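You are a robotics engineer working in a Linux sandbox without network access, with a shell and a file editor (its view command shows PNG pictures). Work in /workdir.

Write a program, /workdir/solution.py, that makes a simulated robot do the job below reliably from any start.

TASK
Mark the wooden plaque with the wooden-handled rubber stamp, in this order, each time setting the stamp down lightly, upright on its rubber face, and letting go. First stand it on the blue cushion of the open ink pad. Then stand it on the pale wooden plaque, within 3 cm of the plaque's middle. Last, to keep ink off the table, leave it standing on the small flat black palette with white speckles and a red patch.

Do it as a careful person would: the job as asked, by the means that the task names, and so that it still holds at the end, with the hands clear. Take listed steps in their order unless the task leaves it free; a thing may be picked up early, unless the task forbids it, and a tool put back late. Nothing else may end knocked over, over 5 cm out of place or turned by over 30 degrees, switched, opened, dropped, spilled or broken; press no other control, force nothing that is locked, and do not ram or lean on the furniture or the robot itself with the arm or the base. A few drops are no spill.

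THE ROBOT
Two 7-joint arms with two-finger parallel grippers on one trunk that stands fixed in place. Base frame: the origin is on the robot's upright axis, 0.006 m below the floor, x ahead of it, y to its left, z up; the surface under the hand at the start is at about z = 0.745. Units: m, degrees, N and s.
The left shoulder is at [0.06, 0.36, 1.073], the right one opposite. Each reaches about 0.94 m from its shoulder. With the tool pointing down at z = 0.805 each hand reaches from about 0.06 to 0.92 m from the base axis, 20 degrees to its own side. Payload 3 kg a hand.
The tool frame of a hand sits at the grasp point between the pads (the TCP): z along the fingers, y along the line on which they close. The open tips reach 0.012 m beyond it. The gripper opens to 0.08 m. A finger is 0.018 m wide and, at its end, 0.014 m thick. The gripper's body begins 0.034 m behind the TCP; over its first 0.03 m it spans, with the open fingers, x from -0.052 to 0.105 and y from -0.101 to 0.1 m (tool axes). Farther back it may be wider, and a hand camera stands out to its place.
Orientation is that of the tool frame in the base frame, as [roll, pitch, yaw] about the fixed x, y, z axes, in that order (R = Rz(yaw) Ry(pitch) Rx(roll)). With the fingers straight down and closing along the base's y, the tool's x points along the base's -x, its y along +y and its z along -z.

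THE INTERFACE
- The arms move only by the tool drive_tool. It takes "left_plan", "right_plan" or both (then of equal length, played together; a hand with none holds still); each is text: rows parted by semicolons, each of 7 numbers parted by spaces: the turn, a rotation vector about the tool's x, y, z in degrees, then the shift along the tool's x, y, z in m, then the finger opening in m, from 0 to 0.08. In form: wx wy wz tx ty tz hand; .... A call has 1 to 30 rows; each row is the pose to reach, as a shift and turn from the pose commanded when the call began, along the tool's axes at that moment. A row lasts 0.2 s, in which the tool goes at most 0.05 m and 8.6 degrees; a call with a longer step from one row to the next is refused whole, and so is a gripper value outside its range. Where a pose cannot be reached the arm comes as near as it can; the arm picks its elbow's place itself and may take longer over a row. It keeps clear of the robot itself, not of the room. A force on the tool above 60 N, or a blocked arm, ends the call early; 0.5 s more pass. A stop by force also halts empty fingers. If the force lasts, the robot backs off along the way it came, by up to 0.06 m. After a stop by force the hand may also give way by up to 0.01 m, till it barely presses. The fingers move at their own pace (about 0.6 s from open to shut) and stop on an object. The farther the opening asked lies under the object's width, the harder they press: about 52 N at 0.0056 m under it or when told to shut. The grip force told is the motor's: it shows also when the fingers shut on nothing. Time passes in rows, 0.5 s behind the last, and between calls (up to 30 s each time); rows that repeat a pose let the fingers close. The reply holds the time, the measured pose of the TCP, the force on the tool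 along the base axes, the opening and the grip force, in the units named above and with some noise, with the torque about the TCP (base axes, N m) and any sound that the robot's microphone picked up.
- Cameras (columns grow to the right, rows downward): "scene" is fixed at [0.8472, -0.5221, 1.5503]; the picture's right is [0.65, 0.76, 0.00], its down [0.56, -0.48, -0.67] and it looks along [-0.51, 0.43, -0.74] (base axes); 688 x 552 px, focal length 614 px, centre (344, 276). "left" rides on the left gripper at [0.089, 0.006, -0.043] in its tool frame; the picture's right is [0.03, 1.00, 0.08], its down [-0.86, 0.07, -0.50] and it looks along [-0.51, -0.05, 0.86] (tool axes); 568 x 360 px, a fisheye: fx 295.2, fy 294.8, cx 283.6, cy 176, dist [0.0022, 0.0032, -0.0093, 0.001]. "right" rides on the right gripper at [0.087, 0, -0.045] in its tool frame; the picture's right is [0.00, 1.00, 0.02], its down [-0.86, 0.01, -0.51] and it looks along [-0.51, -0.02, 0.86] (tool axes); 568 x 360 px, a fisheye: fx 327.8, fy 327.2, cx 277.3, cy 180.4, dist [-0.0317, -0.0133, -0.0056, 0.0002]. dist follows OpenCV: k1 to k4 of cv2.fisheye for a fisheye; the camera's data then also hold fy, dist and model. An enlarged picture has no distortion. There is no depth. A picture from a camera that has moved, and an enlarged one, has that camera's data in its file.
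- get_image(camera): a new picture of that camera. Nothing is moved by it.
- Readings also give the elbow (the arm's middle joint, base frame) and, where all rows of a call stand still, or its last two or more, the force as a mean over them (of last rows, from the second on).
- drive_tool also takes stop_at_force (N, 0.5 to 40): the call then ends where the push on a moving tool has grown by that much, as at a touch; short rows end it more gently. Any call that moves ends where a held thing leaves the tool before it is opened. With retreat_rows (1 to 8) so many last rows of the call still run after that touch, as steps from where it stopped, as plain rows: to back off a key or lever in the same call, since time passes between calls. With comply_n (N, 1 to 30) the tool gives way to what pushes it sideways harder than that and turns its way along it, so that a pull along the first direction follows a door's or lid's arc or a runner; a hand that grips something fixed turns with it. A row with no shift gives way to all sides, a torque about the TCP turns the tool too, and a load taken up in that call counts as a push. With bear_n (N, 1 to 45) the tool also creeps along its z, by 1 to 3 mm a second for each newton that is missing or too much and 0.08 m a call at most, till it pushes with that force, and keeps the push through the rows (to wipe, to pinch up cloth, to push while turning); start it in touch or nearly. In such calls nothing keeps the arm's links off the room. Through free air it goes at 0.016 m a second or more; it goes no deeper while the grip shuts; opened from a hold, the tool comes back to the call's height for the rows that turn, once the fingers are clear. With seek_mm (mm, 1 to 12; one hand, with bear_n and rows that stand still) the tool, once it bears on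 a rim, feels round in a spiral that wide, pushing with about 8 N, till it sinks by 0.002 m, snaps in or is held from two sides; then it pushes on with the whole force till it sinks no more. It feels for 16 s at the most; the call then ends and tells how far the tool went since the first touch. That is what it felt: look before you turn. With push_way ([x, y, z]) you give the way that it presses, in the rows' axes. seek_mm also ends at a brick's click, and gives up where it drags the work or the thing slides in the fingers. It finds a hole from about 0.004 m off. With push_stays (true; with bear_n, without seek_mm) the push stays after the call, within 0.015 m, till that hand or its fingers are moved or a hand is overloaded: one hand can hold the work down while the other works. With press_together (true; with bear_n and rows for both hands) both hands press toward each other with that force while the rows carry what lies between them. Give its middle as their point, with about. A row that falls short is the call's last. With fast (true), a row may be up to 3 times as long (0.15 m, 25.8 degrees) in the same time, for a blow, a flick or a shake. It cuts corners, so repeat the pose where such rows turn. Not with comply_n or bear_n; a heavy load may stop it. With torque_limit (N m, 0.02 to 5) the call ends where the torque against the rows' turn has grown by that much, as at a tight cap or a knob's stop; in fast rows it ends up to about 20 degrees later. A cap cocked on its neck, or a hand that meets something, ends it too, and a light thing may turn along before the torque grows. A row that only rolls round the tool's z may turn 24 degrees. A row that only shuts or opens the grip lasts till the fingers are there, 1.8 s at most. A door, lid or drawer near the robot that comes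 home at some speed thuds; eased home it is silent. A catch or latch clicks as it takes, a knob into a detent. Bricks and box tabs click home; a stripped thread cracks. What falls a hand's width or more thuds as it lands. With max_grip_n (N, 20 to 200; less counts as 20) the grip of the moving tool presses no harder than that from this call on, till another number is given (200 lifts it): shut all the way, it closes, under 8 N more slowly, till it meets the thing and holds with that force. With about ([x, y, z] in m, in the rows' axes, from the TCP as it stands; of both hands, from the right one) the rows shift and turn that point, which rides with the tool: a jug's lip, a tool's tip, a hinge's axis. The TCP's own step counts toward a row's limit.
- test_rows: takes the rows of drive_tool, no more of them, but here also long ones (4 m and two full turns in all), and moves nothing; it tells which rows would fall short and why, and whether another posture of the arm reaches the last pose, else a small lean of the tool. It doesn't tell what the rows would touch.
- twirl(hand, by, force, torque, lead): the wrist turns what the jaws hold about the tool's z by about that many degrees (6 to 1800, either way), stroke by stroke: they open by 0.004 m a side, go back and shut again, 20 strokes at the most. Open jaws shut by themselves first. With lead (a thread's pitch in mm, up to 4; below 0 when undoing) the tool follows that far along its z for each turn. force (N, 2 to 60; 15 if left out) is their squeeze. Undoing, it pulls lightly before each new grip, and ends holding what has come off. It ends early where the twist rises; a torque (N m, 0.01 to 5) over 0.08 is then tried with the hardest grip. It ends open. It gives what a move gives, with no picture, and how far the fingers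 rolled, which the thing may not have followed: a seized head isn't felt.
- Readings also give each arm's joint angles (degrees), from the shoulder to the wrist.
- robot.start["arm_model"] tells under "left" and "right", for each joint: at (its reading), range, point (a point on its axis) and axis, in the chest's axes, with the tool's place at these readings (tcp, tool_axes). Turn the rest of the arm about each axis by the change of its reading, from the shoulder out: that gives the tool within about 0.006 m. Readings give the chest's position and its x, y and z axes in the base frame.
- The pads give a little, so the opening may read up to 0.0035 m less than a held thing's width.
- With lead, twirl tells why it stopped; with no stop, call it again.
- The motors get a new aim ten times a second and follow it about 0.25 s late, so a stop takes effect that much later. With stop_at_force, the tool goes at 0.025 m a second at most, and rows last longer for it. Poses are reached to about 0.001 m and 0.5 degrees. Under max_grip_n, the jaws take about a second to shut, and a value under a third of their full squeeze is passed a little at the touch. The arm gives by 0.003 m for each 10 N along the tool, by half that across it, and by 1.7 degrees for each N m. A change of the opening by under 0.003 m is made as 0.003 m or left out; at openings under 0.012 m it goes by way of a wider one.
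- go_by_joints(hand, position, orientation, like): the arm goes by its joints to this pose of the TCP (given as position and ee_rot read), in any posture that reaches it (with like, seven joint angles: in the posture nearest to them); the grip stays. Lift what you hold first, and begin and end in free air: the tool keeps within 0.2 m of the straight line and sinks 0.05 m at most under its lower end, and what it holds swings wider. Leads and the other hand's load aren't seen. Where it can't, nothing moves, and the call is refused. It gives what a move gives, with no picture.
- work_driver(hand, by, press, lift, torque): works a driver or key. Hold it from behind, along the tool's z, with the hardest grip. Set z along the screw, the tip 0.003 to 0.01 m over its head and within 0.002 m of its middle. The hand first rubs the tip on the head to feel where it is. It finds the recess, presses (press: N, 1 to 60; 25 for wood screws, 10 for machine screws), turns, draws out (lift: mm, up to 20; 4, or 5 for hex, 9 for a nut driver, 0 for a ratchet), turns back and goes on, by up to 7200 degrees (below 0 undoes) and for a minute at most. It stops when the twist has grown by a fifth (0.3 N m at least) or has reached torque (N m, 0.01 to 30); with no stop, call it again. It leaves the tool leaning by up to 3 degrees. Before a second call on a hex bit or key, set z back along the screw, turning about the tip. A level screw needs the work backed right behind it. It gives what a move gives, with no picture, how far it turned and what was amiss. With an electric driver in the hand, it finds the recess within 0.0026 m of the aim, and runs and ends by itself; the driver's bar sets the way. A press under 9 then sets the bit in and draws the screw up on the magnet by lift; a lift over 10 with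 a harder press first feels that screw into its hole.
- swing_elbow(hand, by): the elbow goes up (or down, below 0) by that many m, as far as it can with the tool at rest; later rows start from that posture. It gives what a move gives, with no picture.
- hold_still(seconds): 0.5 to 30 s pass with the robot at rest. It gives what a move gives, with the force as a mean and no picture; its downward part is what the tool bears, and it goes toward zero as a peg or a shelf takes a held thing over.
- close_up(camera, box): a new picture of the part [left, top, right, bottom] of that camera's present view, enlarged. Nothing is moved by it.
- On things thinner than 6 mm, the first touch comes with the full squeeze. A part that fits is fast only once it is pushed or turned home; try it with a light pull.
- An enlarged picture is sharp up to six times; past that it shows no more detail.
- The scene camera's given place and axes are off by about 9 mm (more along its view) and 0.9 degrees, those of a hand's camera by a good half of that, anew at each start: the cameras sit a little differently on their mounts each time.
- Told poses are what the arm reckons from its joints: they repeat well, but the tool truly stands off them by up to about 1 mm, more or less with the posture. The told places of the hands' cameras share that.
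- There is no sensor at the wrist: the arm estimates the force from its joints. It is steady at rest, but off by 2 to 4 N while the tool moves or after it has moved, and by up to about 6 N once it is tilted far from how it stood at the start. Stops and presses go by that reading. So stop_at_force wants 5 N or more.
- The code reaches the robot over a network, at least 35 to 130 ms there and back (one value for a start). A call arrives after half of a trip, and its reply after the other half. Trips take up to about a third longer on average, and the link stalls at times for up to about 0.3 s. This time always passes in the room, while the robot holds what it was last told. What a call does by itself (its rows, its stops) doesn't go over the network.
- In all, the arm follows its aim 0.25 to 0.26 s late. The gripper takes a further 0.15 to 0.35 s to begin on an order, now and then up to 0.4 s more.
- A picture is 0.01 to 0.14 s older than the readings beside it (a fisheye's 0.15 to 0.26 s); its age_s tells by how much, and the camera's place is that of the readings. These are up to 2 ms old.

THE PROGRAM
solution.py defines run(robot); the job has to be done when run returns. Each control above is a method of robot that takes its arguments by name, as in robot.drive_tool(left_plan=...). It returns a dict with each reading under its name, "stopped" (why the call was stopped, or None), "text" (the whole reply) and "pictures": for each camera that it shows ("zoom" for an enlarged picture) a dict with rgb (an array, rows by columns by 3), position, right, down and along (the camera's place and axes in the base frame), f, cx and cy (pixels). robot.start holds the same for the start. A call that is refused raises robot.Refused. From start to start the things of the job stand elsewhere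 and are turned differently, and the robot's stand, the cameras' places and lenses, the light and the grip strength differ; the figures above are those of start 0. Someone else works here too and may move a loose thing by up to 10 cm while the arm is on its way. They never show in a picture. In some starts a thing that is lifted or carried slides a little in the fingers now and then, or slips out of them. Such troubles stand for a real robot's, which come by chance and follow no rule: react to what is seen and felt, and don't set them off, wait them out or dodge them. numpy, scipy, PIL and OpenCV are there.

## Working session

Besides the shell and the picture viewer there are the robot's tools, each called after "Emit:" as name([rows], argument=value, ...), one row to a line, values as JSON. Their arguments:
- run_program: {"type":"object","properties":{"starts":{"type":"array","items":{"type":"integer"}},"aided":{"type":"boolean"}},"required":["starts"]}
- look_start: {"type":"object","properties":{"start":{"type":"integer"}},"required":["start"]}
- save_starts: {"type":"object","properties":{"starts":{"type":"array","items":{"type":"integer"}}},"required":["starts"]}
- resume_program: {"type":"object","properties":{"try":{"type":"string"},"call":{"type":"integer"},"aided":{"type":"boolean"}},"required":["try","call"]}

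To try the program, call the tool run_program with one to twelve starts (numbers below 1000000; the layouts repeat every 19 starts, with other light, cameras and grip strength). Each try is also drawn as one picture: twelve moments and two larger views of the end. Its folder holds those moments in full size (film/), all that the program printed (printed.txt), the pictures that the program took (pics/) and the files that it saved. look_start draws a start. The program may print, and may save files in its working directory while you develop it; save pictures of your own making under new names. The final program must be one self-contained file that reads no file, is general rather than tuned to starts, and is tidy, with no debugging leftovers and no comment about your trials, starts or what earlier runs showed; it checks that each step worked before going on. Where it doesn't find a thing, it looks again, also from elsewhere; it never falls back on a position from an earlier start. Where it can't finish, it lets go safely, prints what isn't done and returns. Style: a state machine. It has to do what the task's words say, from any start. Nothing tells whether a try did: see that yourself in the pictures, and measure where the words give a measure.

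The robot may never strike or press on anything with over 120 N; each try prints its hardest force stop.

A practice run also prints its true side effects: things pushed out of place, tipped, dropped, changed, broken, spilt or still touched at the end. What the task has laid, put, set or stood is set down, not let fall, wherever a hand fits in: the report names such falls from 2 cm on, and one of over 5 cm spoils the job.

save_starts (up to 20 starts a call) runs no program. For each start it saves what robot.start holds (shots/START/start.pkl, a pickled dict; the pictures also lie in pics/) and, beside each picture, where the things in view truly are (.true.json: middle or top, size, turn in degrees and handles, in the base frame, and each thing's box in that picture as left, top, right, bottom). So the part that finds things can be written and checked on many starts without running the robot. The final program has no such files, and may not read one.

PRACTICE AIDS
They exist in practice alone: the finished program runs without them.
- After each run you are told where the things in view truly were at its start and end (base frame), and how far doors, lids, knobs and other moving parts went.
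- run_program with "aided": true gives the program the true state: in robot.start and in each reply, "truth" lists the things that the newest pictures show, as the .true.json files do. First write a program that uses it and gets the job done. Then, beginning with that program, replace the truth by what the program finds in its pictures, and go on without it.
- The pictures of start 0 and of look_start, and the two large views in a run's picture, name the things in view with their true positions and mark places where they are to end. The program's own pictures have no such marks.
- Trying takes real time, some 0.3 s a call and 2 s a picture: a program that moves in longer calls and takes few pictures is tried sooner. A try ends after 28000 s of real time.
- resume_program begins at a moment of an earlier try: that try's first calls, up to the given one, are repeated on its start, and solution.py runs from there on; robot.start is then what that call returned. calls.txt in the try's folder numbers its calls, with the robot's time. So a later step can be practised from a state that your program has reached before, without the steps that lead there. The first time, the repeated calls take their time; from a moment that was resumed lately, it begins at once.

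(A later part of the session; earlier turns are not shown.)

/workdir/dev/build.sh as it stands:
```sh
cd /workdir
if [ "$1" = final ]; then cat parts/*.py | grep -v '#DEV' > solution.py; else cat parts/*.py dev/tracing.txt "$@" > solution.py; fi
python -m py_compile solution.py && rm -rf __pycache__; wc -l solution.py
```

```bash
cd /workdir && cat parts/c_find.py
```

```text
# ---------------------------------------------------------------- colours

def log_colour(rgb):
    """Redness, yellowness and lightness."""
    red, green, blue = np.moveaxis(np.log(rgb + 4), -1, 0)
    return np.stack([red - green, green - blue, green], axis=-1)


def table_colour(views, table_z):
    """The bare table's colour in one camera's views; all colours are judged against it."""
    points = level_grid(((0.42, 0.75), (-0.45, 0.33)), table_z, 0.01).reshape(-1, 3)
    seen = []
    for view in views:
        pixels = view.project(points)
        seen.append(sample(view.rgb, pixels)[view.sees(pixels)])
    return np.median(log_colour(np.vstack(seen)), axis=0)


def colour_maps(rgb, table, known_blue):
    """How well each pixel (0 to 1) suits each colour; known_blue masks the blue things found so far."""
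    def ramp(value, none, full):
        return np.clip((value - none) / (full - none), 0, 1)

    red, yellow, light = np.moveaxis(log_colour(rgb) - table, -1, 0)
    warm = red + yellow + 0.17 * light
    ruddy = ramp(red - 0.2 * yellow, 0.05, 0.14)
    bright_red = ramp(red - 0.5 * yellow, 0.22, 0.36)
    blue = ramp(red + yellow, -0.45, -0.85) * ramp(yellow, -0.25, -0.45)
    return {
        "ruddy": ruddy,
        "ruddy or inked": np.minimum(ruddy + blue * (1 - known_blue), 1),
        "brown wood": ruddy * ramp(yellow, -0.1, 0.05) * ramp(red, 0.46, 0.36),
        "pale wood": ramp(warm, 0.07, 0.17) * ramp(red - 0.2 * yellow, 0.14, 0.09) * ramp(yellow, 0.6, 0.45),
        "blue": blue,
        "black": np.maximum(ramp(warm, -0.1, -0.26), bright_red),
        "red": bright_red,
        "vivid": np.maximum(ramp(yellow - red, 0.4, 0.6), blue * (1 - known_blue)),
        "teal": ramp(red, -0.25, -0.45) * ramp(yellow, -0.42, -0.3),
    }


# ---------------------------------------------------------------- shapes

@dataclass(frozen=True)
class Pose:
    """A frame: a thing's has its origin under its middle and x along its long side."""
    position: np.ndarray
    axes: np.ndarray

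    def place(self, points):
        return self.position + points @ self.axes.T

    def __matmul__(self, other):
        return Pose(self.place(other.position), self.axes @ other.axes)

    def inverse(self):
        return Pose(-self.position @ self.axes, self.axes.T)

    def moved(self, shift, spin, pivot):
        """Shifted, and turned by a rotation vector about one of its own points."""
        axes = Rotation.from_rotvec(spin).as_matrix() @ self.axes
        return Pose(self.place(pivot) + shift - axes @ pivot, axes)

    def nudged(self, motion, pivot):
        """Moved by six amounts, in steps of 1 cm and of a quarter radian."""
        return self.moved(motion[:3] * 0.01, motion[3:] * 0.25, pivot)

    @property
    def yaw(self):
        return bearing(self.axes[:, 0])

    @property
    def lean(self):
        return np.degrees(np.arccos(np.clip(self.axes[2, 2], -1, 1)))


def standing(pose, z):
    return Pose(np.append(pose.position[:2], z), turn("z", pose.yaw))


@dataclass(frozen=True, eq=False)
class Shape:
    """A thing as the cameras see it: convex bodies of one colour, perhaps with a label on one side."""
    name: str
    colour: str
    bodies: list
    label: np.ndarray = None
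    room: tuple = None  # half the length and half the width of the face that the stamp may stand on

    @property
    def extent(self):
        """Half its length, half its width and its height."""
        return np.vstack(self.bodies).max(0)

    def shows_label(self, view, pose):
        return self.label is not None and pose.inverse().place(view.position)[1] < self.label[0, 1]


def block(length, width, bottom, top):
    return box_corners((-length / 2, length / 2), (-width / 2, width / 2), (bottom, top))


def lathe(profile):
    angles = np.linspace(0, 2 * np.pi, 18, endpoint=False)
    return np.array([(r * np.cos(a), r * np.sin(a), z) for z, r in profile for a in angles])


PAD = Shape("ink pad", "blue", [block(0.102, 0.064, 0.012, 0.014)], room=(0.048, 0.029))
PLAQUE = Shape("plaque", "pale wood", [block(0.120, 0.084, 0.0, 0.016)], room=(0.060, 0.042))
PALETTE = Shape("palette", "black", [block(0.095, 0.072, 0.0, 0.0095)], room=(0.048, 0.037))
BARE_SPOT = Shape("table", None, [block(0.1, 0.1, 0.0, 0.0)], room=(0.05, 0.05))
STATIONS = (PAD, PLAQUE, PALETTE)
STAMP = Shape("stamp", "ruddy",
              [block(0.061, 0.031, 0.004, 0.0185),
               lathe([(0.019, 0.0085), (0.033, 0.0073)]),
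               lathe([(0.033, 0.0073), (0.048, 0.0125), (0.060, 0.0158), (0.067, 0.015),
                      (0.073, 0.011), (0.078, 0.001)])],
              label=box_corners((-0.025, 0.025), (-0.016,), (0.003, 0.017)))
FALLEN_STAMP = Shape("stamp", "ruddy or inked", [block(0.061, 0.031, 0.0, 0.0185)] + STAMP.bodies[1:],
                     label=box_corners((-0.025, 0.025), (-0.016,), (0.007, 0.0172)))
KNOB = np.array([0.0, 0.0, 0.061])
RUBBER = block(0.058, 0.028, 0.0, 0.005)
STANDING_LEAN = 20

SLIDING = np.eye(6)[[0, 1, 5]]
FREE = np.eye(6)


# ---------------------------------------------------------------- fitting

def trace(view, body, pose):
    """Points round a convex body's outline: in its own frame, in pixels, and their outward normals."""
    corners = view.project(pose.place(body)).astype(np.float32)
    hull = cv2.convexHull(corners, returnPoints=False)[:, 0]
    loop = np.append(hull, hull[0])
    run = np.append(0, np.cumsum(np.linalg.norm(np.diff(corners[loop], axis=0), axis=1)))
    stops = np.arange(0.5, run[-1] - 0.1, max(2.0, 0.003 / view.pixel_size(pose.position)))
    here, ahead = (np.stack([np.interp(s, run, axis) for axis in body[loop].T], axis=-1)
                   for s in (stops, stops + 0.1))
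    pixels = view.project(pose.place(here))
    return here, pixels, unit(view.project(pose.place(ahead)) - pixels)[:, ::-1] * (1, -1)


def outline(view, shape, pose):
    """Where the shape's colour should end in a view: points in its own frame, and normals."""
    label = [shape.label] if shape.shows_label(view, pose) else []
    hulls = [cv2.convexHull(view.project(pose.place(body)).astype(np.float32)) for body in shape.bodies + label]
    found = []
    for index, body in enumerate(shape.bodies):
        others = hulls[:index] + hulls[index + 1:]
        found += [(*point, *normal) for point, pixel, normal in zip(*trace(view, body, pose))
                  if all(cv2.pointPolygonTest(other, tuple(pixel), True) < -1 for other in others)]
    for patch in label:
        found += [(*point, *-normal) for point, _, normal in zip(*trace(view, patch, pose))
                  if point[2] > 0.0068]
    return np.hsplit(np.reshape(found, (-1, 5)), [3])


@dataclass
class Edges:
    """Where a colour ends in a view, looked for across a thing's expected outline."""
    view: View
    points: np.ndarray
    normals: np.ndarray
    pixels: np.ndarray
    contrast: np.ndarray

    def gaps(self, pose):
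        across = ((self.view.project(pose.place(self.points)) - self.pixels) * self.normals).sum(1)
        return across * self.view.pixel_size(pose.position)


def find_edges(views, shape, pose, reach):
    found = []
    for view in views:
        points, normals = outline(view, shape, pose)
        if len(points) == 0:
            continue
        step = max(0.5, 0.0005 / view.pixel_size(pose.position))
        count = int(reach / view.pixel_size(pose.position) / step) + 8
        offsets = (np.arange(-count, count) + 0.5) * step
        lines = view.project(pose.place(points))[:, None] + offsets[:, None] * normals[:, None]
        keep = view.sees(lines).all(1)
        if not keep.any():
            continue
        total = np.pad(np.cumsum(sample(view.colours[shape.colour], lines[keep]), axis=1), ((0, 0), (1, 0)))
        contrast = (2 * total[:, 6:-6] - total[:, :-12] - total[:, 12:]) / 6
        shifts = np.arange(6 - count, count - 5)
        best = np.argmax(contrast - 0.15 * abs(shifts) / count, axis=1)
        pixels = lines[keep].mean(1) + (shifts[best] * step)[:, None] * normals[keep]
        found.append(Edges(view, points[keep], normals[keep], pixels, contrast[np.arange(len(best)), best]))
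    return found


def fit(views, shape, pose, freedoms, pivot=np.zeros(3)):
    """Move a shape along the given freedoms onto the colour's edges.

    Blur and size put all edges a little in or out; that swell is fitted too.
    Returns the pose and the share of its outline that the pictures bear out.
    """
    def residuals(unknowns, start, edges):
        now = start.nudged(unknowns[1:] @ freedoms, pivot)
        return np.concatenate([e.gaps(now)[e.contrast > 0.35] / 0.001 + unknowns[0] for e in edges] + [unknowns])

    for reach in (0.010, 0.007, 0.005, 0.004):
        edges = find_edges(views, shape, pose, reach)
        swell, *amounts = least_squares(residuals, np.zeros(1 + len(freedoms)), args=(pose, edges),
                                        loss="cauchy", f_scale=reach * 250, max_nfev=8).x
        pose = pose.nudged(amounts @ freedoms, pivot)
    agreed = [(e.contrast > 0.35) & (abs(e.gaps(pose) + swell * 0.001) < 0.003) for e in edges]
    return pose, sum(map(np.sum, agreed)) / max(sum(map(len, agreed)), 20)


def plan_view(views, colour, grid):
    """The colour on a level grid, merged over the views, and how many of them see each cell."""
    total, weights, count = np.zeros((3, *grid.shape[:2]), np.float32)
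    for view in views:
        pixels = view.project(grid)
        steepness = unit(view.position - grid)[..., 2]
        weight = view.sees(pixels) * (steepness > 0.25) * steepness ** 4
        total += weight * sample(view.colours[colour], pixels)
        weights += weight
        count += weight > 0
    return total / np.maximum(weights, 1e-9), count


def peaks(score, count, apart, least):
    score = score.copy()
    for _ in range(count):
        row, column = np.unravel_index(np.argmax(score), score.shape)
        if score[row, column] < least:
            return
        yield row, column
        cv2.circle(score, (int(column), int(row)), apart, least - 1, -1)


def best_views(views, point, count=4):
    seeing = [view for view in views if view.sees(view.project(point + 0.02 * box_corners(*[(-1, 1)] * 3))).mean() > 0.3]
    return sorted(seeing, key=lambda view: view.pixel_size(point))[:count]


def has_red_corner(views, pose):
    """The red patch tells the palette from other dark things, such as the ink pad's lid."""
    cells = pose.place(box_corners((-0.036, 0.036), (-0.028, 0.028), PALETTE.extent[2:]))
    return any((sample(view.colours["red"] * view.usable, view.project(cells)) > 0.5).any() for view in views)


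def search_area(near):
    return WORK_AREA if near is None else area_around(near, 0.21)


def find_slab(views, slab, table_z, near, within):
    """The slab's pose, or None. A find at the place where it was last seen is preferred."""
    cell, top = 0.003, slab.extent[2]
    grid = level_grid(search_area(near), table_z + top, cell)
    plan, count = plan_view(views, slab.colour, grid)
    around = level_grid(area_around((cell / 2, cell / 2), 29.5 * cell), 0, cell)
    yaws = np.arange(0, 180, 7.5)
    scores = []
    for yaw in yaws:
        outside = (abs(around @ turn("z", yaw)) - slab.extent)[..., :2].max(-1)
        inner = (outside < 0).astype(np.float32)
        ring = ((outside > 0.004) & (outside < 0.014)).astype(np.float32)
        score = (cv2.filter2D(plan, -1, 2 * inner - 1.5 * ring, borderType=cv2.BORDER_CONSTANT)
                 - cv2.filter2D(np.minimum(count, 1), -1, inner, borderType=cv2.BORDER_CONSTANT))
        scores.append(score / inner.sum())
    scores = np.array(scores)
    found, best = None, 0.0
    for row, column in peaks(scores.max(0), 3, 16, 0.2):
        closest = best_views(views, grid[row, column]) or views
        guess = Pose(grid[row, column] - top * UP, turn("z", yaws[scores[:, row, column].argmax()]))
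        pose, support = fit(closest, slab, guess, SLIDING)
        DBG.append((slab.name, pose.position, scores[:, row, column].max(), support))  #DEV
        distance = np.inf if near is None else np.linalg.norm(pose.position - near)
        unmoved = distance < 0.015
        genuine = slab is not PALETTE or unmoved or has_red_corner(closest, pose)
        merit = support + scores[:, row, column].max() + 0.3 * unmoved
        if genuine and distance <= within and support > 0.6 and merit > best:
            found, best = pose, merit
    return found


def stamp_shape(pose):
    return FALLEN_STAMP if pose.lean > 45 else STAMP


def stamp_overlaps(views, poses):
    """For poses near one another: how well the stamp's silhouette and its colour coincide (0 to 1)."""
    shape = stamp_shape(poses[0])
    middle = np.mean([pose.place(KNOB / 2) for pose in poses], axis=0)
    parts = [np.array([pose.place(part) for pose in poses]) for part in [shape.label] + shape.bodies]
    shared, joined = np.zeros((2, len(poses)))
    for view in views:
        scale = 0.0017 / view.pixel_size(middle)
        corner = view.project(middle) - 36 * scale
        pixels = corner + scale * np.moveaxis(np.indices((72, 72))[::-1], 0, -1)
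        seen = view.sees(pixels)
        colour = sample(view.colours[shape.colour], pixels) * seen
        drawn = [((view.project(part) - corner) / scale * 16).astype(np.int32) for part in parts]
        for index, (label, base, *handle) in enumerate(zip(*drawn)):
            mask = np.zeros((72, 72), np.float32)
            cv2.fillConvexPoly(mask, cv2.convexHull(base), 1, shift=4)
            if shape.shows_label(view, poses[index]):
                cv2.fillConvexPoly(mask, cv2.convexHull(label), 0, shift=4)
            for body in handle:
                cv2.fillConvexPoly(mask, cv2.convexHull(body), 1, shift=4)
            shared[index] += np.vdot(mask, colour)
            joined[index] += np.vdot(mask, seen - colour) + colour.sum()
    return shared / np.maximum(joined, 1)


def fit_stamp(views, guesses, freedoms):
    """Refine the likeliest guess, either way round; returns the pose, its support and its overlap."""
    for step in (1.0, 1.0, 0.7, 0.7, 0.5, 0.5, 0.3, 0.0):
        guesses = guesses + [guess @ Pose(np.zeros(3), turn("z", 180)) for guess in guesses]
        guess = guesses[np.argmax(stamp_overlaps(views, guesses))]
        guesses = [guess] + [guess.nudged(sign * step * way, KNOB) for way in freedoms for sign in (-1, 1)]
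    pose, support = fit(views, stamp_shape(guess), guess, freedoms, KNOB)
    return pose, support, stamp_overlaps(views, [pose])[0]


def find_stamp(views, table_z, near):
    """The pose of the stamp, standing, leaning or lying, from two views or more; or None."""
    grid = level_grid(search_area(near), table_z + 0.024, 0.004)
    plan, count = plan_view(views, "brown wood", grid)
    ways_to_rest = [(np.eye(3), 0.030, 0.030, range(0, 180, 15)),
                    (turn("y", 22), 0.030, 0.032, range(0, 360, 20)),
                    (turn("x", 90), 0.044, 0.016, range(0, 360, 20)),
                    (turn("y", 108), 0.044, 0.022, range(0, 360, 20))]
    shifts = box_corners((-0.01, 0, 0.01), (-0.01, 0, 0.01), (0, 0.014))
    found, best = None, 0.0
    for row, column in peaks(cv2.GaussianBlur(plan * (count > 1), (0, 0), 4), 5, 12, 0.12):
        closest = best_views(views, grid[row, column])
        if len(closest) < 2:
            continue
        for axes, along, height, yaws in ways_to_rest:
            middle = np.append(grid[row, column, :2], table_z + height)
            turned = [turn("z", yaw) @ axes for yaw in yaws]
            guesses = [Pose(middle + shift - along * t[:, 2], t) for t in turned for shift in shifts]
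            pose, support, overlap = fit_stamp(closest, guesses, FREE)
            foot = pose.place(np.vstack(FALLEN_STAMP.bodies))[:, 2].min() - table_z
            in_sight = sum(view.sees(view.project(pose.place(np.array([0 * KNOB, KNOB])))) for view in closest)
            plausible = -0.008 < foot < 0.025 and abs(pose.lean - guesses[0].lean) < 22 and in_sight.sum() >= 3
            if plausible: DBG.append(("stamp", pose.position, overlap, support, foot, pose.lean))  #DEV
            if plausible and support > 0.75 and overlap > 0.55 and support + overlap > best:
                found, best = pose, support + overlap
    return found


def find_blobs(views, colour, table_z):
    """Things of a colour that are larger than a splash of paint, each as points that fill it."""
    grid = level_grid(WORK_AREA, table_z + 0.025, 0.005)
    plan, _ = plan_view(views, colour, grid)
    count, labels = cv2.connectedComponents((cv2.GaussianBlur(plan, (0, 0), 2.4) > 0.38).astype(np.uint8))
    return [np.vstack([grid[labels == label] + rise * UP for rise in (-0.025, 0.018)]) for label in range(1, count)]


DBG = []  #DEV
```

```bash
cd /workdir && cat parts/d_arm.py parts/e_plan.py
```

```text
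# ---------------------------------------------------------------- arms
#
# An aim is a pose of a hand whose fingers close along a level line: x, y, z, heading and tilt.
# The camera trails the heading; a positive tilt points the fingers ahead along it.

PARKING_HEADINGS = {"left": 0, "right": -27}
SURVEY = np.array([(0.46, 0.22, 0.99, -50, 0), (0.42, 0.10, 1.00, 0, 10),
                   (0.55, 0.06, 1.00, -5, -22), (0.48, -0.02, 0.97, 40, 0)])
SURVEY_SHIFTS = np.array([(0, 0, 0, 0, 0), (0, 0.12, 0.06, 10, -10), (0.09, -0.04, 0.08, -10, 0)])
OPEN, RELEASED, NARROW, SHUT = 0.08, 0.06, 0.042, 0.0
GRIP_FORCE = 40
KNOB_WIDTHS = (0.018, 0.037)
WRIST_SETBACK, WRIST_OFFSET, ARM_LENGTH = 0.207, 0.088, 0.719


def make_aim(position, heading, tilt):
    return np.array([*position, heading, tilt], float)


def raised(aim, height):
    return aim + (0, 0, height, 0, 0)


def tool_axes(aims):
    return turn("ZY", aims[..., 3:] * (1, -1)) * (-1, 1, -1)


def tool_pose(aim):
    return Pose(aim[:3], tool_axes(aim))


def subdivide(aims, step, turn_step):
    """The way through the aims in steps no longer than given, without the first aim."""
    path = []
    for start, end in zip(aims, aims[1:]):
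        change = end - start
        count = max(1, np.linalg.norm(change[:3]) / step, np.linalg.norm(change[3:]) / turn_step)
        path += list(np.linspace(start, end, int(np.ceil(count)) + 1)[1:])
    return path


class Outcome(Enum):
    ARRIVED = auto()
    TOUCHED = auto()
    DROPPED = auto()
    BLOCKED = auto()


class Arm:
    def __init__(self, robot, name):
        self.robot = robot
        self.name = name
        self.side = 1 if name == "left" else -1
        self.shoulder = np.add(robot.start["chest position"], robot.start["arm_model"][name]["point"][0])
        heading = PARKING_HEADINGS[name]
        self.ready_aim, self.parked_aim = (make_aim(self.shoulder + turn("z", heading) @ place, heading, 0)
                                           for place in ((0.47, 0, 0), (0.30, 0, 0.04)))
        self.parked = False
        self.asked_opening = OPEN
        self.read(robot.start, 0)

    def read(self, reply, rough_heading):
        self.opening = reply[f"{self.name}_opening"]
        self.grip_force = reply[f"{self.name}_grip_force"]
        self.elbow = np.array(reply[f"{self.name}_elbow"])
        self.pose = Pose(np.array(reply[f"{self.name}_position"]), turn("xyz", reply[f"{self.name}_ee_rot"]))
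        heading, pitch, _ = Rotation.from_matrix(self.pose.axes * (-1, 1, -1)).as_euler("ZYX", degrees=True)
        self.aim = make_aim(self.pose.position, rough_heading + wrap(heading - rough_heading), -pitch)

    @property
    def holds_knob(self):
        return self.asked_opening == SHUT and KNOB_WIDTHS[0] < self.opening < KNOB_WIDTHS[1]

    def outward(self, place):
        """The heading that points away from the shoulder."""
        return bearing((place - self.shoulder).T)

    def rows(self, path):
        rows, previous = [], np.zeros(3)
        for aim in path:
            change = self.pose.inverse() @ tool_pose(aim)
            spin = Rotation.from_matrix(change.axes).as_rotvec(degrees=True)
            previous = min((spin, spin - 360 * unit(spin)), key=lambda way: np.linalg.norm(way - previous))
            rows.append(" ".join(f"{value:.5f}" for value in (*previous, *change.position, self.asked_opening)))
        return {f"{self.name}_plan": "; ".join(rows)}

    def way(self, aims):
        """From here through the aims. A parked arm unfolds first, or its elbow would swing out behind it."""
        return [self.aim, self.ready_aim, *aims] if self.parked else [self.aim, *aims]

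    def can_follow(self, aims):
        try:
            reply = self.robot.test_rows(**self.rows(subdivide(self.way(aims), 0.3, 45)))
        except self.robot.Refused:
            return False
        return "fall short" not in reply["text"]

    def move(self, aims, step=0.035, touch=None):
        """Go through the aims and come to rest; with touch (N), stop where something is met."""
        path = np.array(subdivide(self.way(aims), step, 7) + [aims[-1]] * 2)
        guard, most_rows = ({}, 10) if touch is None else ({"stop_at_force": touch}, 30)
        self.parked = False
        for part in np.array_split(path, np.ceil(len(path) / most_rows)):
            reply = self.robot.drive_tool(**self.rows(part), **guard)
            self.read(reply, part[len(part) // 2][3])
            stopped = reply["stopped"] or ""
            if "left the tool" in stopped:
                return Outcome.DROPPED
            if "as much as was asked" in stopped:
                return Outcome.TOUCHED
            if stopped or np.linalg.norm(self.aim[:3] - part[-1][:3]) > 0.008 or max(abs(self.aim - part[-1])) > 3:
                return Outcome.BLOCKED
            if touch is None:
                self.tuck_elbow()
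        return Outcome.ARRIVED

    def tuck_elbow(self):
        """Lift an elbow that has drifted outward, where walls may be, back over the arm."""
        drift = self.side * (self.elbow - self.shoulder) @ turn("z", self.outward(self.aim[:3]))[:, 1]
        if drift > 0.04:
            with suppress(self.robot.Refused):
                self.read(self.robot.swing_elbow(hand=self.name, by=0.1), self.aim[3])

    def reach(self, aim):
        """Take the empty hand to an aim, from a fresh posture if the joints jam; tells whether it got there."""
        if self.move([aim]) is Outcome.ARRIVED:
            return True
        self.park()
        return self.move([aim]) is Outcome.ARRIVED

    def rise_to(self, z):
        if self.aim[2] < z - 0.005:
            self.move([raised(self.aim, z - self.aim[2])], step=0.02)

    def grip(self, opening):
        """Open or shut the fingers with the hand at rest, and wait until they have stopped."""
        self.asked_opening = opening
        plan = {f"{self.name}_plan": "; ".join([f"0 0 0 0 0 0 {opening}"] * 2)}
        for _ in range(3):
            self.read(self.robot.drive_tool(**plan, max_grip_n=GRIP_FORCE), self.aim[3])
            if self.grip_force > 10 if opening == SHUT else abs(self.opening - opening) < 0.005:
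                return

    def park(self):
        """Withdraw from the table: take on an upright posture, then fold straight back."""
        if self.parked:
            return
        self.move([self.ready_aim])
        heading = self.ready_aim[3]
        orientation = Rotation.from_matrix(tool_axes(self.ready_aim)).as_euler("xyz", degrees=True)
        with suppress(self.robot.Refused):
            self.read(self.robot.go_by_joints(hand=self.name, position=self.ready_aim[:3].tolist(),
                                              orientation=orientation.tolist(),
                                              like=[-self.side * heading, -15, 0, 135, 0, 60, 0]), heading)
            self.parked = self.move([self.parked_aim]) is Outcome.ARRIVED


# ---------------------------------------------------------------- planning

HOVER = 0.11            # over a grasp, to look at the stamp
GRASP_DEPTH = 0.012     # past the knob's middle, so that the knob rests on the pads
FINGERTIP_ROOM = 0.018
CARRY_HEIGHT = 0.045    # of the rubber over the table: a slip is then only a short fall
HAND_CORNERS = np.array([(0, 0.09, -0.04), (0, -0.09, -0.04), (0.1, 0, -0.04), (-0.05, 0, -0.045),
                         (0.06, 0, -0.2), (-0.06, 0, -0.2), (0, 0.06, -0.2), (0, -0.06, -0.2), (0, 0, -0.28)])


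def margin_on(station, offsets, yaws):
    """Room between the rubber and the station's edge, for the stamp's offsets and yaws on it."""
    turns = turn("z", np.reshape(yaws, (-1, 1))).reshape(*np.shape(yaws), 3, 3)
    corners = offsets[..., None, :] + RUBBER @ np.swapaxes(turns, -1, -2)
    return (station.room - abs(corners[..., :2])).min(axis=(-1, -2))


def footprints(bodies):
    return KDTree(np.vstack([np.empty((0, 3)), *bodies])[:, :2])


class Planner:
    """Chooses how to take the stamp, how to set it down and the way between."""

    def __init__(self, views, table_z):
        self.table_z = table_z
        self.pots = find_blobs(views, "vivid", table_z)
        self.low_things = footprints(self.pots)
        self.tall_things = footprints(find_blobs(views, "teal", table_z))

    def strain(self, arm, aims):
        """A cost for each aim: an awkward wrist, a stretched arm or a hand close to other things."""
        places, axes = aims[:, :3], tool_axes(aims)
        wrists = places - WRIST_SETBACK * axes[..., 2]
        x, y, z = np.einsum("ni,nij->jn", arm.shoulder - wrists, axes)
        slack = ARM_LENGTH - np.hypot(np.hypot(x, y) - WRIST_OFFSET, z)
        twist = arm.side * (aims[:, 3] - arm.outward(places))
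        bent_back = np.sin(np.radians(aims[:, 4])) * np.cos(np.radians(twist))
        wrist_ahead = wrists[:, 0] - places[:, 0]
        wrist_aside = abs(wrists[:, 1]) - np.maximum(abs(places[:, 1]), 0.3)
        corners = places[:, None] + HAND_CORNERS @ np.swapaxes(axes, 1, 2)
        gaps = np.minimum(self.tall_things.query(corners[..., :2])[0],
                          self.low_things.query(corners[..., :2])[0] + (corners[..., 2] > self.table_z + 0.055))
        penalties = [(twist / 70) ** 2, 60 * (0.03 - slack), 20 * (bent_back - 0.45),
                     25 * wrist_ahead, 60 * (wrist_aside - 0.03), 150 * (0.04 - gaps.min(1))]
        possible = (slack > 0.005) & (-195 < twist) & (twist < 115) & (wrist_aside < 0.12)
        return np.where(possible, np.maximum(penalties, 0).sum(0), np.inf)

    def bare_spot(self, stamp, stations):
        """A place on the table between the stamp and the stations, clear of them and of other things."""
        ends = [stamp.place(KNOB / 2)[:2]] + [station.position[:2] for station in stations]
        spots = np.vstack([np.linspace(a, b, 15)[2:] for a, b in combinations(ends, 2)])
        room = np.minimum(KDTree(ends[1:]).query(spots)[0], self.low_things.query(spots)[0] + 0.05)
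        merit = np.minimum(room, 0.15) - 0.1 * (np.linalg.norm(spots - ends[0], axis=1) + spots[:, 0])
        return Pose(np.append(spots[merit.argmax()], self.table_z), np.eye(3))

    def grasp_aim(self, stamp, heading, tilt):
        aim = make_aim(stamp.place(KNOB), heading, tilt)
        if stamp_shape(stamp) is STAMP:
            aim[:3] += GRASP_DEPTH * tool_axes(aim)[:, 2]
        return raised(aim, max(0, self.table_z + FINGERTIP_ROOM - aim[2]))

    def grasps(self, arm, stamp):
        """Costs and aims for taking the stamp by its knob.

        A standing stamp is safest in an upright hand, so that is tilted only to gain reach.
        A fallen one is taken with the hand leaning over its knob, and stood up by leaning the other way.
        """
        if stamp.lean < STANDING_LEAN:
            ways = [(tilt / 2, arm.outward(stamp.position) + twist, tilt)
                    for twist in range(-100, 101, 10) for tilt in range(0, 37, 3)]
        else:
            to_knob = bearing(stamp.axes[:, 2])
            ways = [(0, to_knob + about + laps, tilt * min(stamp.lean / 90, 1)) for laps in (-720, -360, 0, 360)
                    for about, tilt in ((180, 25), (0, -50), (0, -40))]
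        aims = np.array([self.grasp_aim(stamp, heading, tilt) for _, heading, tilt in ways])
        costs = np.array(ways)[:, 0] + self.strain(arm, aims)
        return [(cost, aim) for cost, aim in zip(costs, aims) if np.isfinite(cost)]

    def landings(self, arm, held, station, place, heading):
        """Costs and aims, best first, that stand the held stamp on a station, coming from a heading."""
        tilt = np.clip(bearing(-held.axes[[2, 0], 2]), -74, 52)
        level = tool_pose(make_aim((0, 0, 0), 0, tilt)) @ held
        foot = np.append(level.place(KNOB / 2)[:2], level.place(RUBBER)[:, 2].min())
        outward = arm.outward(place.position)
        aligned = outward + wrap(place.yaw - level.yaw - outward, 180)
        skews, pulls = (grid.ravel() for grid in np.meshgrid(np.arange(-180, 181, 6), (0, 0.008, 0.016)))
        shifts = -pulls[:, None] * turn("z", outward)[:, 0]
        margins = margin_on(station, shifts @ place.axes, skews)
        headings = aligned + skews
        positions = place.place(station.extent * UP) + shifts - turn("z", headings[:, None]) @ foot
        aims = np.column_stack([positions, headings, np.full(len(headings), tilt)])
        costs = (self.strain(arm, aims) + (wrap(skews, 180) / 45) ** 2 + ((headings - heading) / 150) ** 2
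                 + 100 * pulls + np.where(margins > 0.004, 400 * np.maximum(0.014 - margins, 0), np.inf))
        return [(costs[i], aims[i]) for i in np.argsort(costs) if np.isfinite(costs[i])]

    def transfers(self, arms, stamp, station, place):
        """Arms, grasps and landings that take the stamp to a station, best first and unlike each other."""
        options = []
        for arm in arms:
            for grasp_cost, grasp in self.grasps(arm, stamp):
                held = tool_pose(grasp).inverse() @ stamp
                options += [(grasp_cost + cost, arm, grasp, landing)
                            for cost, landing in self.landings(arm, held, station, place, grasp[3])]
        offered = set()
        for _, arm, grasp, landing in sorted(options, key=lambda option: option[0]):
            kind = (arm.name, grasp[3] // 50, grasp[4], landing[3] // 30)
            if kind not in offered:
                offered.add(kind)
                yield arm, grasp, landing

    def route(self, start, end):
        """Aims that lift the held stamp and carry it low to above the end, round things in the way."""
        middle = (start + end) / 2
        inward = unit(np.cross(end[:3] - start[:3], UP))
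        inward *= -np.sign(inward[0])
        way, height = [start, middle, end], CARRY_HEIGHT + 0.015
        for detour in np.arange(0, 0.17, 0.02):
            bent = [start, middle + make_aim(detour * inward, 0, 0), end]
            if self.low_things.query(np.array(subdivide(bent, 0.01, 360))[:, :2])[0].min() > 0.045:
                way, height = bent, CARRY_HEIGHT
                break
        z = self.table_z + height + KNOB[2] - GRASP_DEPTH * (abs(end[4] - start[4]) < STANDING_LEAN)
        return [raised(aim, z - aim[2]) for aim in way]
```

```bash
cd /workdir && cat parts/f_job.py
```

```text
# ---------------------------------------------------------------- the job

MOST_TRANSFERS = 14


class Unfinished(Exception):
    """The job cannot be carried on."""


class State(Enum):
    SURVEY = auto()
    PLAN = auto()
    APPROACH = auto()
    GRASP = auto()
    CARRY = auto()
    LINE_UP = auto()
    SET_DOWN = auto()
    CHECK = auto()
    PUT_BACK = auto()
    SEEK_STAMP = auto()
    DONE = auto()


class Job:
    """The state machine: each state is a method that checks its step and returns the next state."""

    def __init__(self, robot):
        self.robot = robot
        self.arms = [Arm(robot, name) for name in HANDS]
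        self.camera_fixes = {}
        self.table_colours = {}
        self.table_z = ROUGH_TABLE_Z
        self.planner = None
        self.places = {}
        self.stations_done = 0
        self.transfers = 0
        self.misses = 0
        self.target = None
        self.hover_view = None
        self.grasp_aim = None
        self.landing = None
        self.held = None

    @property
    def station(self):
        return STATIONS[self.stations_done]

    @property
    def has_fallen(self):
        """Whether the stamp lay on its side when it was last seen at rest."""
        return self.places[STAMP].lean > STANDING_LEAN

    def run(self):
        state = State.SURVEY
        try:
            while state is not State.DONE:
                state = getattr(self, state.name.lower())()
        except (Unfinished, self.robot.Refused) as reason:
            missing = ", then the ".join(station.name for station in STATIONS[self.stations_done:])
            print(f"Not done: standing the stamp on the {missing} ({reason}).")
        with suppress(self.robot.Refused):
            if self.arm.holds_knob:
                self.return_stamp()
            self.let_go()
            self.arm.park()

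    # ---- states

    def survey(self):
        views = []
        for shift in SURVEY_SHIFTS:
            views += self.sweep(shift)
            calibration = calibrate(views)
            if calibration is not None:
                break
        else:
            raise Unfinished("the table top cannot be made out")
        self.camera_fixes, self.table_z = calibration
        for name in HANDS:
            self.table_colours[name] = table_colour([view for view in views if view.camera == name], self.table_z)
        for shape in (*STATIONS, STAMP):
            if not self.spot(shape, views):
                self.seek(shape)
        self.planner = Planner(self.prepared(views), self.table_z)
        return State.PLAN

    def plan(self):
        """Choose the next transfer. A fallen stamp may be stood up on the way; once inked, rather not on the table."""
        self.transfers += 1
        if self.transfers > MOST_TRANSFERS:
            raise Unfinished("too many attempts have failed")
        targets, fresh_posture = [self.station], self.arm.parked
        if self.has_fallen:
            self.places[BARE_SPOT] = self.planner.bare_spot(self.places[STAMP], [self.places[s] for s in STATIONS])
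            targets = [BARE_SPOT, PAD] if self.station is PAD else [self.station, PAD, BARE_SPOT]
        if any(self.choose_transfer(target) for target in targets):
            return State.APPROACH
        if fresh_posture:
            raise Unfinished(f"no arm can take the stamp to the {self.station.name}")
        self.arm.park()
        return State.PLAN

    def approach(self):
        self.use(self.arm)
        if not self.arm.reach(raised(self.grasp_aim, HOVER)):
            self.arm.park()
            return State.PLAN
        self.hover_view = self.look()
        return State.GRASP if self.track_stamp([self.hover_view], 0.02) else State.SEEK_STAMP

    def grasp(self):
        aim = self.planner.grasp_aim(self.places[STAMP], *self.grasp_aim[3:])
        if self.has_fallen:
            self.arm.grip(NARROW)
        self.arm.move([raised(aim, 0.06), aim], step=0.005, touch=10)
        arrived = np.linalg.norm(self.arm.aim[:3] - aim[:3]) < (0.015 if self.has_fallen else 0.007)
        if not arrived or not self.track_stamp([self.hover_view, self.look()], 0.006):
            return State.SEEK_STAMP
        self.arm.grip(SHUT)
        if not self.arm.holds_knob:
            return State.SEEK_STAMP
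        self.grasp_aim = self.arm.aim
        held = self.arm.pose.inverse() @ self.places[STAMP]
        self.held = Pose(held.position - held.place(KNOB) * (0, 1, 0), held.axes)
        self.misses = 0
        return State.CARRY

    def carry(self):
        outcome = self.arm.move(self.planner.route(self.arm.aim, self.landing), step=0.025)
        if not self.arm.holds_knob:
            return State.SEEK_STAMP
        if outcome is not Outcome.ARRIVED:
            return State.PUT_BACK
        return State.SET_DOWN if self.has_fallen else State.LINE_UP

    def line_up(self):
        """See how the stamp sits in the fingers and where the station is now."""
        view = self.look()
        self.track_held(view)
        if not self.spot_past_stamp(view):
            return State.PUT_BACK
        options = self.planner.landings(self.arm, self.held, self.station, self.places[self.station], self.arm.aim[3])
        options.sort(key=lambda option: option[0] + abs(option[1][3] - self.arm.aim[3]) / 15)
        for _, landing in options[:30]:
            if self.arm.can_follow([*self.planner.route(self.arm.aim, landing), landing, raised(landing, HOVER)]):
                self.landing = landing
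                if np.linalg.norm(landing[:2] - self.arm.aim[:2]) < 0.025:
                    return State.SET_DOWN
                return self.try_again(State.CARRY)
        return State.PUT_BACK

    def set_down(self):
        outcome = self.lower_to(self.landing, overtravel=0.008 + 0.002 * self.misses)
        if not self.arm.holds_knob:
            return State.SEEK_STAMP
        if outcome is not Outcome.TOUCHED:
            return self.try_again(State.CARRY)
        self.places[STAMP] = standing(self.arm.pose @ self.held, self.table_z + self.target.extent[2])
        self.let_go()
        return State.CHECK

    def check(self):
        views = [self.look()]
        if not self.track_stamp(views, 0.015):
            views = self.seek(STAMP, near=self.places[STAMP].position)
        if self.target is self.station:
            self.spot_station(views, self.places[STAMP], within=0.05)
        if self.stands_on(self.station):
            print(f"The stamp stands on the {self.station.name}.")
            self.stations_done += 1
        return State.DONE if self.stations_done == len(STATIONS) else State.PLAN

    def put_back(self):
        """The station is out of sight or reach: free the hand and look for it anew."""
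        self.return_stamp()
        self.let_go()
        left_at = self.arm.pose.position
        self.seek(self.station, near=self.places[self.station].position)
        self.seek(STAMP, near=left_at)
        return State.PLAN

    def seek_stamp(self):
        """The stamp has slipped out, or is not where it was seen."""
        self.let_go()
        self.seek(STAMP, near=self.arm.pose.position)
        return State.PLAN

    # ---- moving

    def use(self, arm):
        """Work with this arm, with the other one out of its way."""
        for other in self.arms:
            if other is not arm:
                other.park()
        self.arm = arm

    def try_again(self, state):
        self.misses += 1
        return state if self.misses <= 5 else State.PUT_BACK

    def choose_transfer(self, target):
        options = self.planner.transfers(self.arms, self.places[STAMP], target, self.places[target])
        for arm, grasp, landing in islice(options, 60):
            if arm is not self.arm:
                self.arm.park()
            way = [raised(grasp, HOVER), grasp, *self.planner.route(grasp, landing), landing, raised(landing, HOVER)]
            if arm.can_follow(way):
                self.arm, self.target, self.grasp_aim, self.landing = arm, target, grasp, landing
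                return True
        return False

    def lower_to(self, aim, overtravel):
        """Lower the held stamp, the last part slowly, until it touches."""
        if self.arm.move([raised(aim, max(self.arm.aim[2] - aim[2], 0.025))], step=0.01) is not Outcome.ARRIVED:
            return Outcome.BLOCKED
        self.arm.move([raised(aim, 0.007)], step=0.002, touch=7)
        return self.feel_down_to(aim[2] - overtravel) if self.arm.holds_knob else Outcome.DROPPED

    def feel_down_to(self, z):
        drop = self.arm.aim[2] - z
        return self.arm.move([raised(self.arm.aim, -drop)], step=max(0.0006, drop / 27), touch=5)

    def return_stamp(self):
        """Lower the held stamp to where it was taken from, or else to what is under it."""
        self.arm.move(self.planner.route(self.arm.aim, self.grasp_aim), step=0.025)
        if self.arm.holds_knob and self.lower_to(self.grasp_aim, overtravel=0.008) is Outcome.BLOCKED:
            self.feel_down_to(self.table_z + 2 * FINGERTIP_ROOM)

    def let_go(self):
        if self.arm.asked_opening == SHUT:
            self.arm.grip(RELEASED)
        self.arm.rise_to(self.table_z + KNOB[2] + HOVER)
        if self.arm.asked_opening != OPEN:
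            self.arm.grip(OPEN)

    # ---- looking

    def look(self):
        view = View(self.arm.name, self.robot.get_image(camera=self.arm.name)["pictures"][self.arm.name])
        view.correct(self.camera_fixes.get(view.camera, np.zeros(6)))
        view.ignore([self.arm.pose.place(body) for body in finger_bodies(self.arm.opening)])
        return view

    def prepared(self, views):
        known = [self.places[PAD].place(PAD.bodies[0] * (1.05, 1.1, 1))] if PAD in self.places else []
        known += self.planner.pots if self.planner else []
        for view in views:
            view.colours = colour_maps(view.rgb, self.table_colours[view.camera], view.silhouette(known))
        return views

    def sweep(self, shift):
        """Views of the whole table from both hands."""
        views = []
        for arm in self.arms:
            self.use(arm)
            for aim in (SURVEY + shift) * (1, arm.side, 1, arm.side, 1):
                arm.reach(aim)
                views.append(self.look())
            arm.park()
            views.append(self.look())
        return views

    def circle(self, place):
        """Views of one place from three sides."""
        self.use(min(self.arms, key=lambda arm: np.linalg.norm(place - arm.shoulder) - 0.15 * (arm is self.arm)))
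        away = place[:2] - self.arm.shoulder[:2]
        over = self.arm.shoulder[:2] + unit(away) * np.clip(np.linalg.norm(away), 0.35, 0.76)
        views = []
        for twist in (0, -50, 50):
            self.arm.reach(make_aim((*over, self.table_z + 0.2), bearing(away) + twist, 0))
            views.append(self.look())
        return views

    def spot(self, shape, views, near=None, within=np.inf):
        """Note where the views show a thing; tells whether they do."""
        if shape is STAMP:
            pose = find_stamp(self.prepared(views), self.table_z, near)
        else:
            pose = find_slab(self.prepared(views), shape, self.table_z, near, within)
        if pose is not None:
            self.places[shape] = self.settled(pose) if shape is STAMP else pose
        return pose is not None

    def seek(self, shape, near=None):
        """Look for a thing round a place, then over the whole table; returns the views that show it."""
        if near is not None and self.spot(shape, views := self.circle(near), near):
            return views
        for shift in SURVEY_SHIFTS[::-1]:
            if self.spot(shape, views := self.sweep(shift)):
                return views
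        raise Unfinished(f"the {shape.name} cannot be found")

    def spot_station(self, views, stamp, within):
        for view in views:
            view.ignore([stamp.place(body) for body in FALLEN_STAMP.bodies])
        return self.spot(self.station, views, self.places[self.station].position, within)

    def spot_past_stamp(self, view):
        """Find the station under the held stamp, turning the hand to see behind it if need be."""
        above = self.arm.aim
        for twist in (0, -45, 45):
            if twist:
                self.arm.move([above + (0, 0, 0.003, twist, 0)])
                view = self.look()
            if self.spot_station([view], self.arm.pose @ self.held, within=0.12):
                return True
        return False

    def track_stamp(self, views, tolerance):
        """Refine the place of the resting stamp; tells whether the last view shows it where expected."""
        expected = self.places[STAMP]
        pose, support, _ = fit_stamp(self.prepared(views), [expected], SLIDING)
        whole = views[0].sees(views[0].project(expected.place(np.array([KNOB / 4, KNOB])))).all()
        seen = whole and support > 0.65 and stamp_overlaps(views[-1:], [pose])[0] > 0.48
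        if seen and np.linalg.norm(pose.place(KNOB) - expected.place(KNOB)) < tolerance:
            self.places[STAMP] = pose
            return True
        return False

    def track_held(self, view):
        """Follow a slide of the stamp in the fingers. Its twist shows well, a swing only when large."""
        expected = self.arm.pose @ self.held
        across, closing, along = *self.arm.pose.axes.T[:2], expected.axes[:, 2]
        still = np.zeros(3)
        guesses = [expected.moved(still, np.radians(swing * closing + twist * along), KNOB)
                   for swing in range(-32, 33, 4) for twist in (-16, -8, 0, 8, 16)]
        freedoms = np.block([[still, 0.3 * across], [still, closing], [still, along], [0.2 * along, still]])
        pose, support, overlap = fit_stamp(self.prepared([view]), guesses, freedoms)
        if support < 0.6 or overlap < 0.5:
            return
        if np.linalg.norm(pose.position[:2] - expected.position[:2]) < 0.012:
            pose = expected.moved(still, np.radians(wrap(pose.yaw - expected.yaw, 180)) * along, KNOB)
        self.held = self.arm.pose.inverse() @ pose

    def margin(self, station, stamp):
        on_it = self.places[station].inverse() @ stamp
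        return margin_on(station, on_it.position, on_it.yaw)

    def settled(self, stamp):
        """A stamp seen nearly upright stands exactly so, on the table or on a station."""
        tops = [station.extent[2] for station in STATIONS if self.margin(station, stamp) > -0.015]
        support = self.table_z + max(tops, default=0)
        return standing(stamp, support) if stamp.lean < 8 and abs(stamp.position[2] - support) < 0.008 else stamp

    def stands_on(self, station):
        stamp = self.places[STAMP]
        off_middle = np.linalg.norm(stamp.position[:2] - self.places[station].position[:2])
        return stamp.lean < 8 and off_middle < 0.025 and self.margin(station, stamp) > -0.002


def run(robot):
    Job(robot).run()
```

```bash
cd /workdir && cat dev/topple.txt && cat dev/top.py && cat dev/brief.sh && cat dev/tracing.txt && sh dev/build.sh final && ls runs | tail -5
```

```text
_carry=Job.carry; _done=set()
def prepare(job):
    global RNG; RNG=np.random.default_rng(int(job.robot.start['pictures']['scene']['rgb'].sum()))
def carry(s):
    if s.stations_done in _done: return _carry(s)
    _done.add(s.stations_done)
    r=s.planner.route(s.arm.aim,s.landing); p=np.array(subdivide(r,0.01,360)); a=p[int(len(p)*RNG.uniform(.1,.9))].copy()
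    s.arm.move([r[0],a],step=.025)
    for _ in range(12):
        b=a+[0,0,-.012,RNG.uniform(-100,100),RNG.choice([-50,40])]
        if np.isfinite(s.planner.strain(s.arm,b[None])[0]) and s.planner.strain(s.arm,b[None])[0]<4 and s.arm.can_follow([b]): s.arm.move([b]); break
    s.arm.grip(.06); log('TOPPLE',s.arm.aim); return State.SEEK_STAMP
Job.carry=carry
import sys,glob,re
for f in sorted(glob.glob(f'/workdir/runs/{sys.argv[1]}*/log.txt')):
    print('==',f.split('/')[-2]); out=[]; pic=''
    for l in open(f):
        l=' '.join(l.split())
        if l.startswith('pic'): pic=l[4:]
        elif l.startswith('TOPPLE'): out.append('\n TOPPLE')
        elif l.startswith('SPOT stamp') and out: out.append('{%s | %s %s}'%(pic,l.split()[2],' '.join(l.split('lean')[1].split()[:2])))
        elif l.startswith('STATE PLAN -> APP') and out:
            m=re.match(r'STATE PLAN -> APPROACH (\w+) t \S+ (.*) grasp \[(.*)\] land \[(.*)\]',l); g=[round(float(x)) for x in m[3].split()[3:]+m[4].split()[3:]]
            out.append('%s>%s%s'%(m[1][0].upper(),m[2],g if abs(g[1]-g[3])>5 else ''))
        elif re.search('-> (SEEK|PUT)',l) and 'CARRY' not in l: out.append('!'+l.split()[1])
        elif re.search('BLOCKED|DROPPED|LEANT|REFUSED|Error',l): out.append('!'+re.search('BLOCKED|DROPPED|LEANT|REFUSED|Error',l)[0])
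        elif l.startswith('STANDS') and out: out.append('ok' if 'True' in l else 'no(%s)'%l.split('off ')[1])
        elif l.startswith('END'): out.append('\n '+l)
    print(' '.join(out)[2:])
# usage: brief.sh run-prefix
for d in /workdir/runs/$1*; do echo "== $(basename $d): $(tail -1 $d/log.txt)"; 
grep -E "False|REFUSED|LEANT|BLOCKED|DROPPED|  test|PUT_BACK|SEEK_STAMP|Traceback|Error" $d/log.txt | cut -c1-${2:-170} | head -${3:-12}
grep -E "STANDS" $d/log.txt | sed 's/  STANDS //; s/ink pad/pad/' | tr '\n' ';'; echo; done
for d in /workdir/runs/$1*; do echo -n "$(basename $d): "; grep -E "STATE GRASP|TOUCHED" $d/log.txt | sed -E 's/.*op ([0-9.]+).*/\1/' | tr '\n' ' '; echo; done

# ======== dev tracing
import pickle, time, traceback
np.set_printoptions(suppress=True, linewidth=200, precision=3)
LOG=open('log.txt','w'); PICS=[]; TRUTH={}
def log(*a): LOG.write(' '.join(map(str,a))+'\n'); LOG.flush()
def _tr(r):
    for t in r.get('truth') or []: TRUTH[t['name']+('_top' if 'top' in t else '')]=t
def _p(p): return None if p is None else '%s yaw %.0f lean %.0f'%(p.position.round(3),p.yaw,p.lean)
def _wrap(cls,name,after):
    f=getattr(cls,name)
    def g(self,*a,**k):
        DBG.clear() if name=='spot' else 0
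        r=f(self,*a,**k); after(self,r,*a,**k); return r
    setattr(cls,name,g)
for _s in State:
    if _s is not State.DONE: _wrap(Job,_s.name.lower(),lambda s,r,_s=_s:log('STATE',_s.name,'->',r.name,s.arm.name,'t',LAST.get('clock'),*([s.target and s.target.name,'grasp',s.grasp_aim,'land',s.landing] if _s is State.PLAN else ['land',s.landing] if _s is State.LINE_UP else ['op',s.arm.opening] if _s is State.GRASP else ['z',round(s.table_z,4)] if _s is State.SURVEY else [])))
_wrap(Arm,'move',lambda s,r,aims,**k:log('  move',s.name,r.name,aims[-1],'err',((s.aim-aims[-1])*[1e3,1e3,1e3,1,1]).round(1),'op',s.opening,'F',LAST[s.name+'_force'],k,'q',LAST[s.name+'_joint angles'],[l for l in LAST['text'].split('\n') if not l.startswith(('left_','right_','chest','clock')) and 'joints allow' not in l and 'as was asked' not in l] or ''))
_wrap(Job,'spot',lambda s,r,shape,views,*a,**k:log('  SPOT',shape.name,r,len(views),_p(s.places.get(shape)),' '.join('%.2f/%.2f'%x[2:4] for x in sorted(DBG,key=lambda x:-x[2]-x[3])[:3])))
_wrap(Job,'track_stamp',lambda s,r,views,tol:log('  TRACK',r,_p(FIT[0]),'%.2f/%.2f'%(stamp_overlaps(views[-1:],[FIT[0]])[0],FIT[1])))
_wrap(Job,'track_held',lambda s,r,v:log('  HELD',_p(FIT[0]),'%.2f/%.2f'%(FIT[2],FIT[1]),'used',_p(s.arm.pose@s.held)))
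_wrap(Job,'stands_on',lambda s,r,st:log('  STANDS',st.name,r,'off %.1f margin %.1f'%(1e3*np.linalg.norm(s.places[STAMP].position[:2]-s.places[st].position[:2]),1e3*s.margin(st,s.places[STAMP]))))
_wrap(Job,'look',lambda s,v:(PICS.append(dict(cam=v.camera,pic={k:x for k,x in v.picture.items() if k!='rgb'},sum=int(v.picture['rgb'].sum()),T=dict(TRUTH),tool=(s.arm.pose.position,s.arm.pose.axes),op=s.arm.opening)),log('  pic',len(PICS)-1,*([TRUTH['rubber stamp'][k] for k in('centre','yaw','tilt')] if 'rubber stamp' in TRUTH else []))))
FIT=[None,0,0]; _fs=fit_stamp; LAST={}
def fit_stamp(*a): FIT[:]=_fs(*a); return tuple(FIT)
class Proxy:
    def __init__(s,r): s.r=r; s.start=r.start; s.Refused=r.Refused
    def __getattr__(s,n):
        def f(**k):
            try: r=getattr(s.r,n)(**k)
            except s.Refused as e: log('  REFUSED',n,e); raise
            _tr(r)
            if 'left_position' in r: LAST.update(r)
            if n=='test_rows' and 'short' in r['text']: log('  test',r['text'][:130])
            if 'left_elbow' in r:
                ELB[0]=max(ELB[0],r['left_elbow'][1]); ELB[1]=min(ELB[1],r['right_elbow'][1])
                if r['left_elbow'][1]>.44: log('  ELBOW',r['left_elbow'],r['left_position'])
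                if n=='swing_elbow': log('  swing',k['hand'],PREV[k['hand']+'_elbow'],'->',r[k['hand']+'_elbow'],'tcp',(1e3*(np.array(r[k['hand']+'_position'])-PREV[k['hand']+'_position'])).round(1),'dt %.1f'%(r['clock']-PREV['clock']))
                if 'leant' in r['text']: log('  LEANT',n,[l for l in r['text'].split('\n') if 'leant' in l])
                PREV.update(r)
            if n=='go_by_joints': log('  byjoints',k['hand'],r[k['hand']+'_joint angles'],r['stopped'])
            return r
        return f
ELB=[0,0]; PREV={}
def prepare(job): pass
def run(robot):
    job=Job(Proxy(robot))
    try: prepare(job); job.run()
    except Exception: log(traceback.format_exc()); raise
    finally:
        log('END done',job.stations_done,'transfers',job.transfers,'t',LAST.get('clock'),'elbows',ELB)
        pickle.dump(dict(pics=PICS,fix=job.camera_fixes,z=job.table_z,tc=job.table_colours),open('log.pkl','wb'))
1205 solution.py
017_start1
017_start12
017_start14
017_start5
017_start9
```

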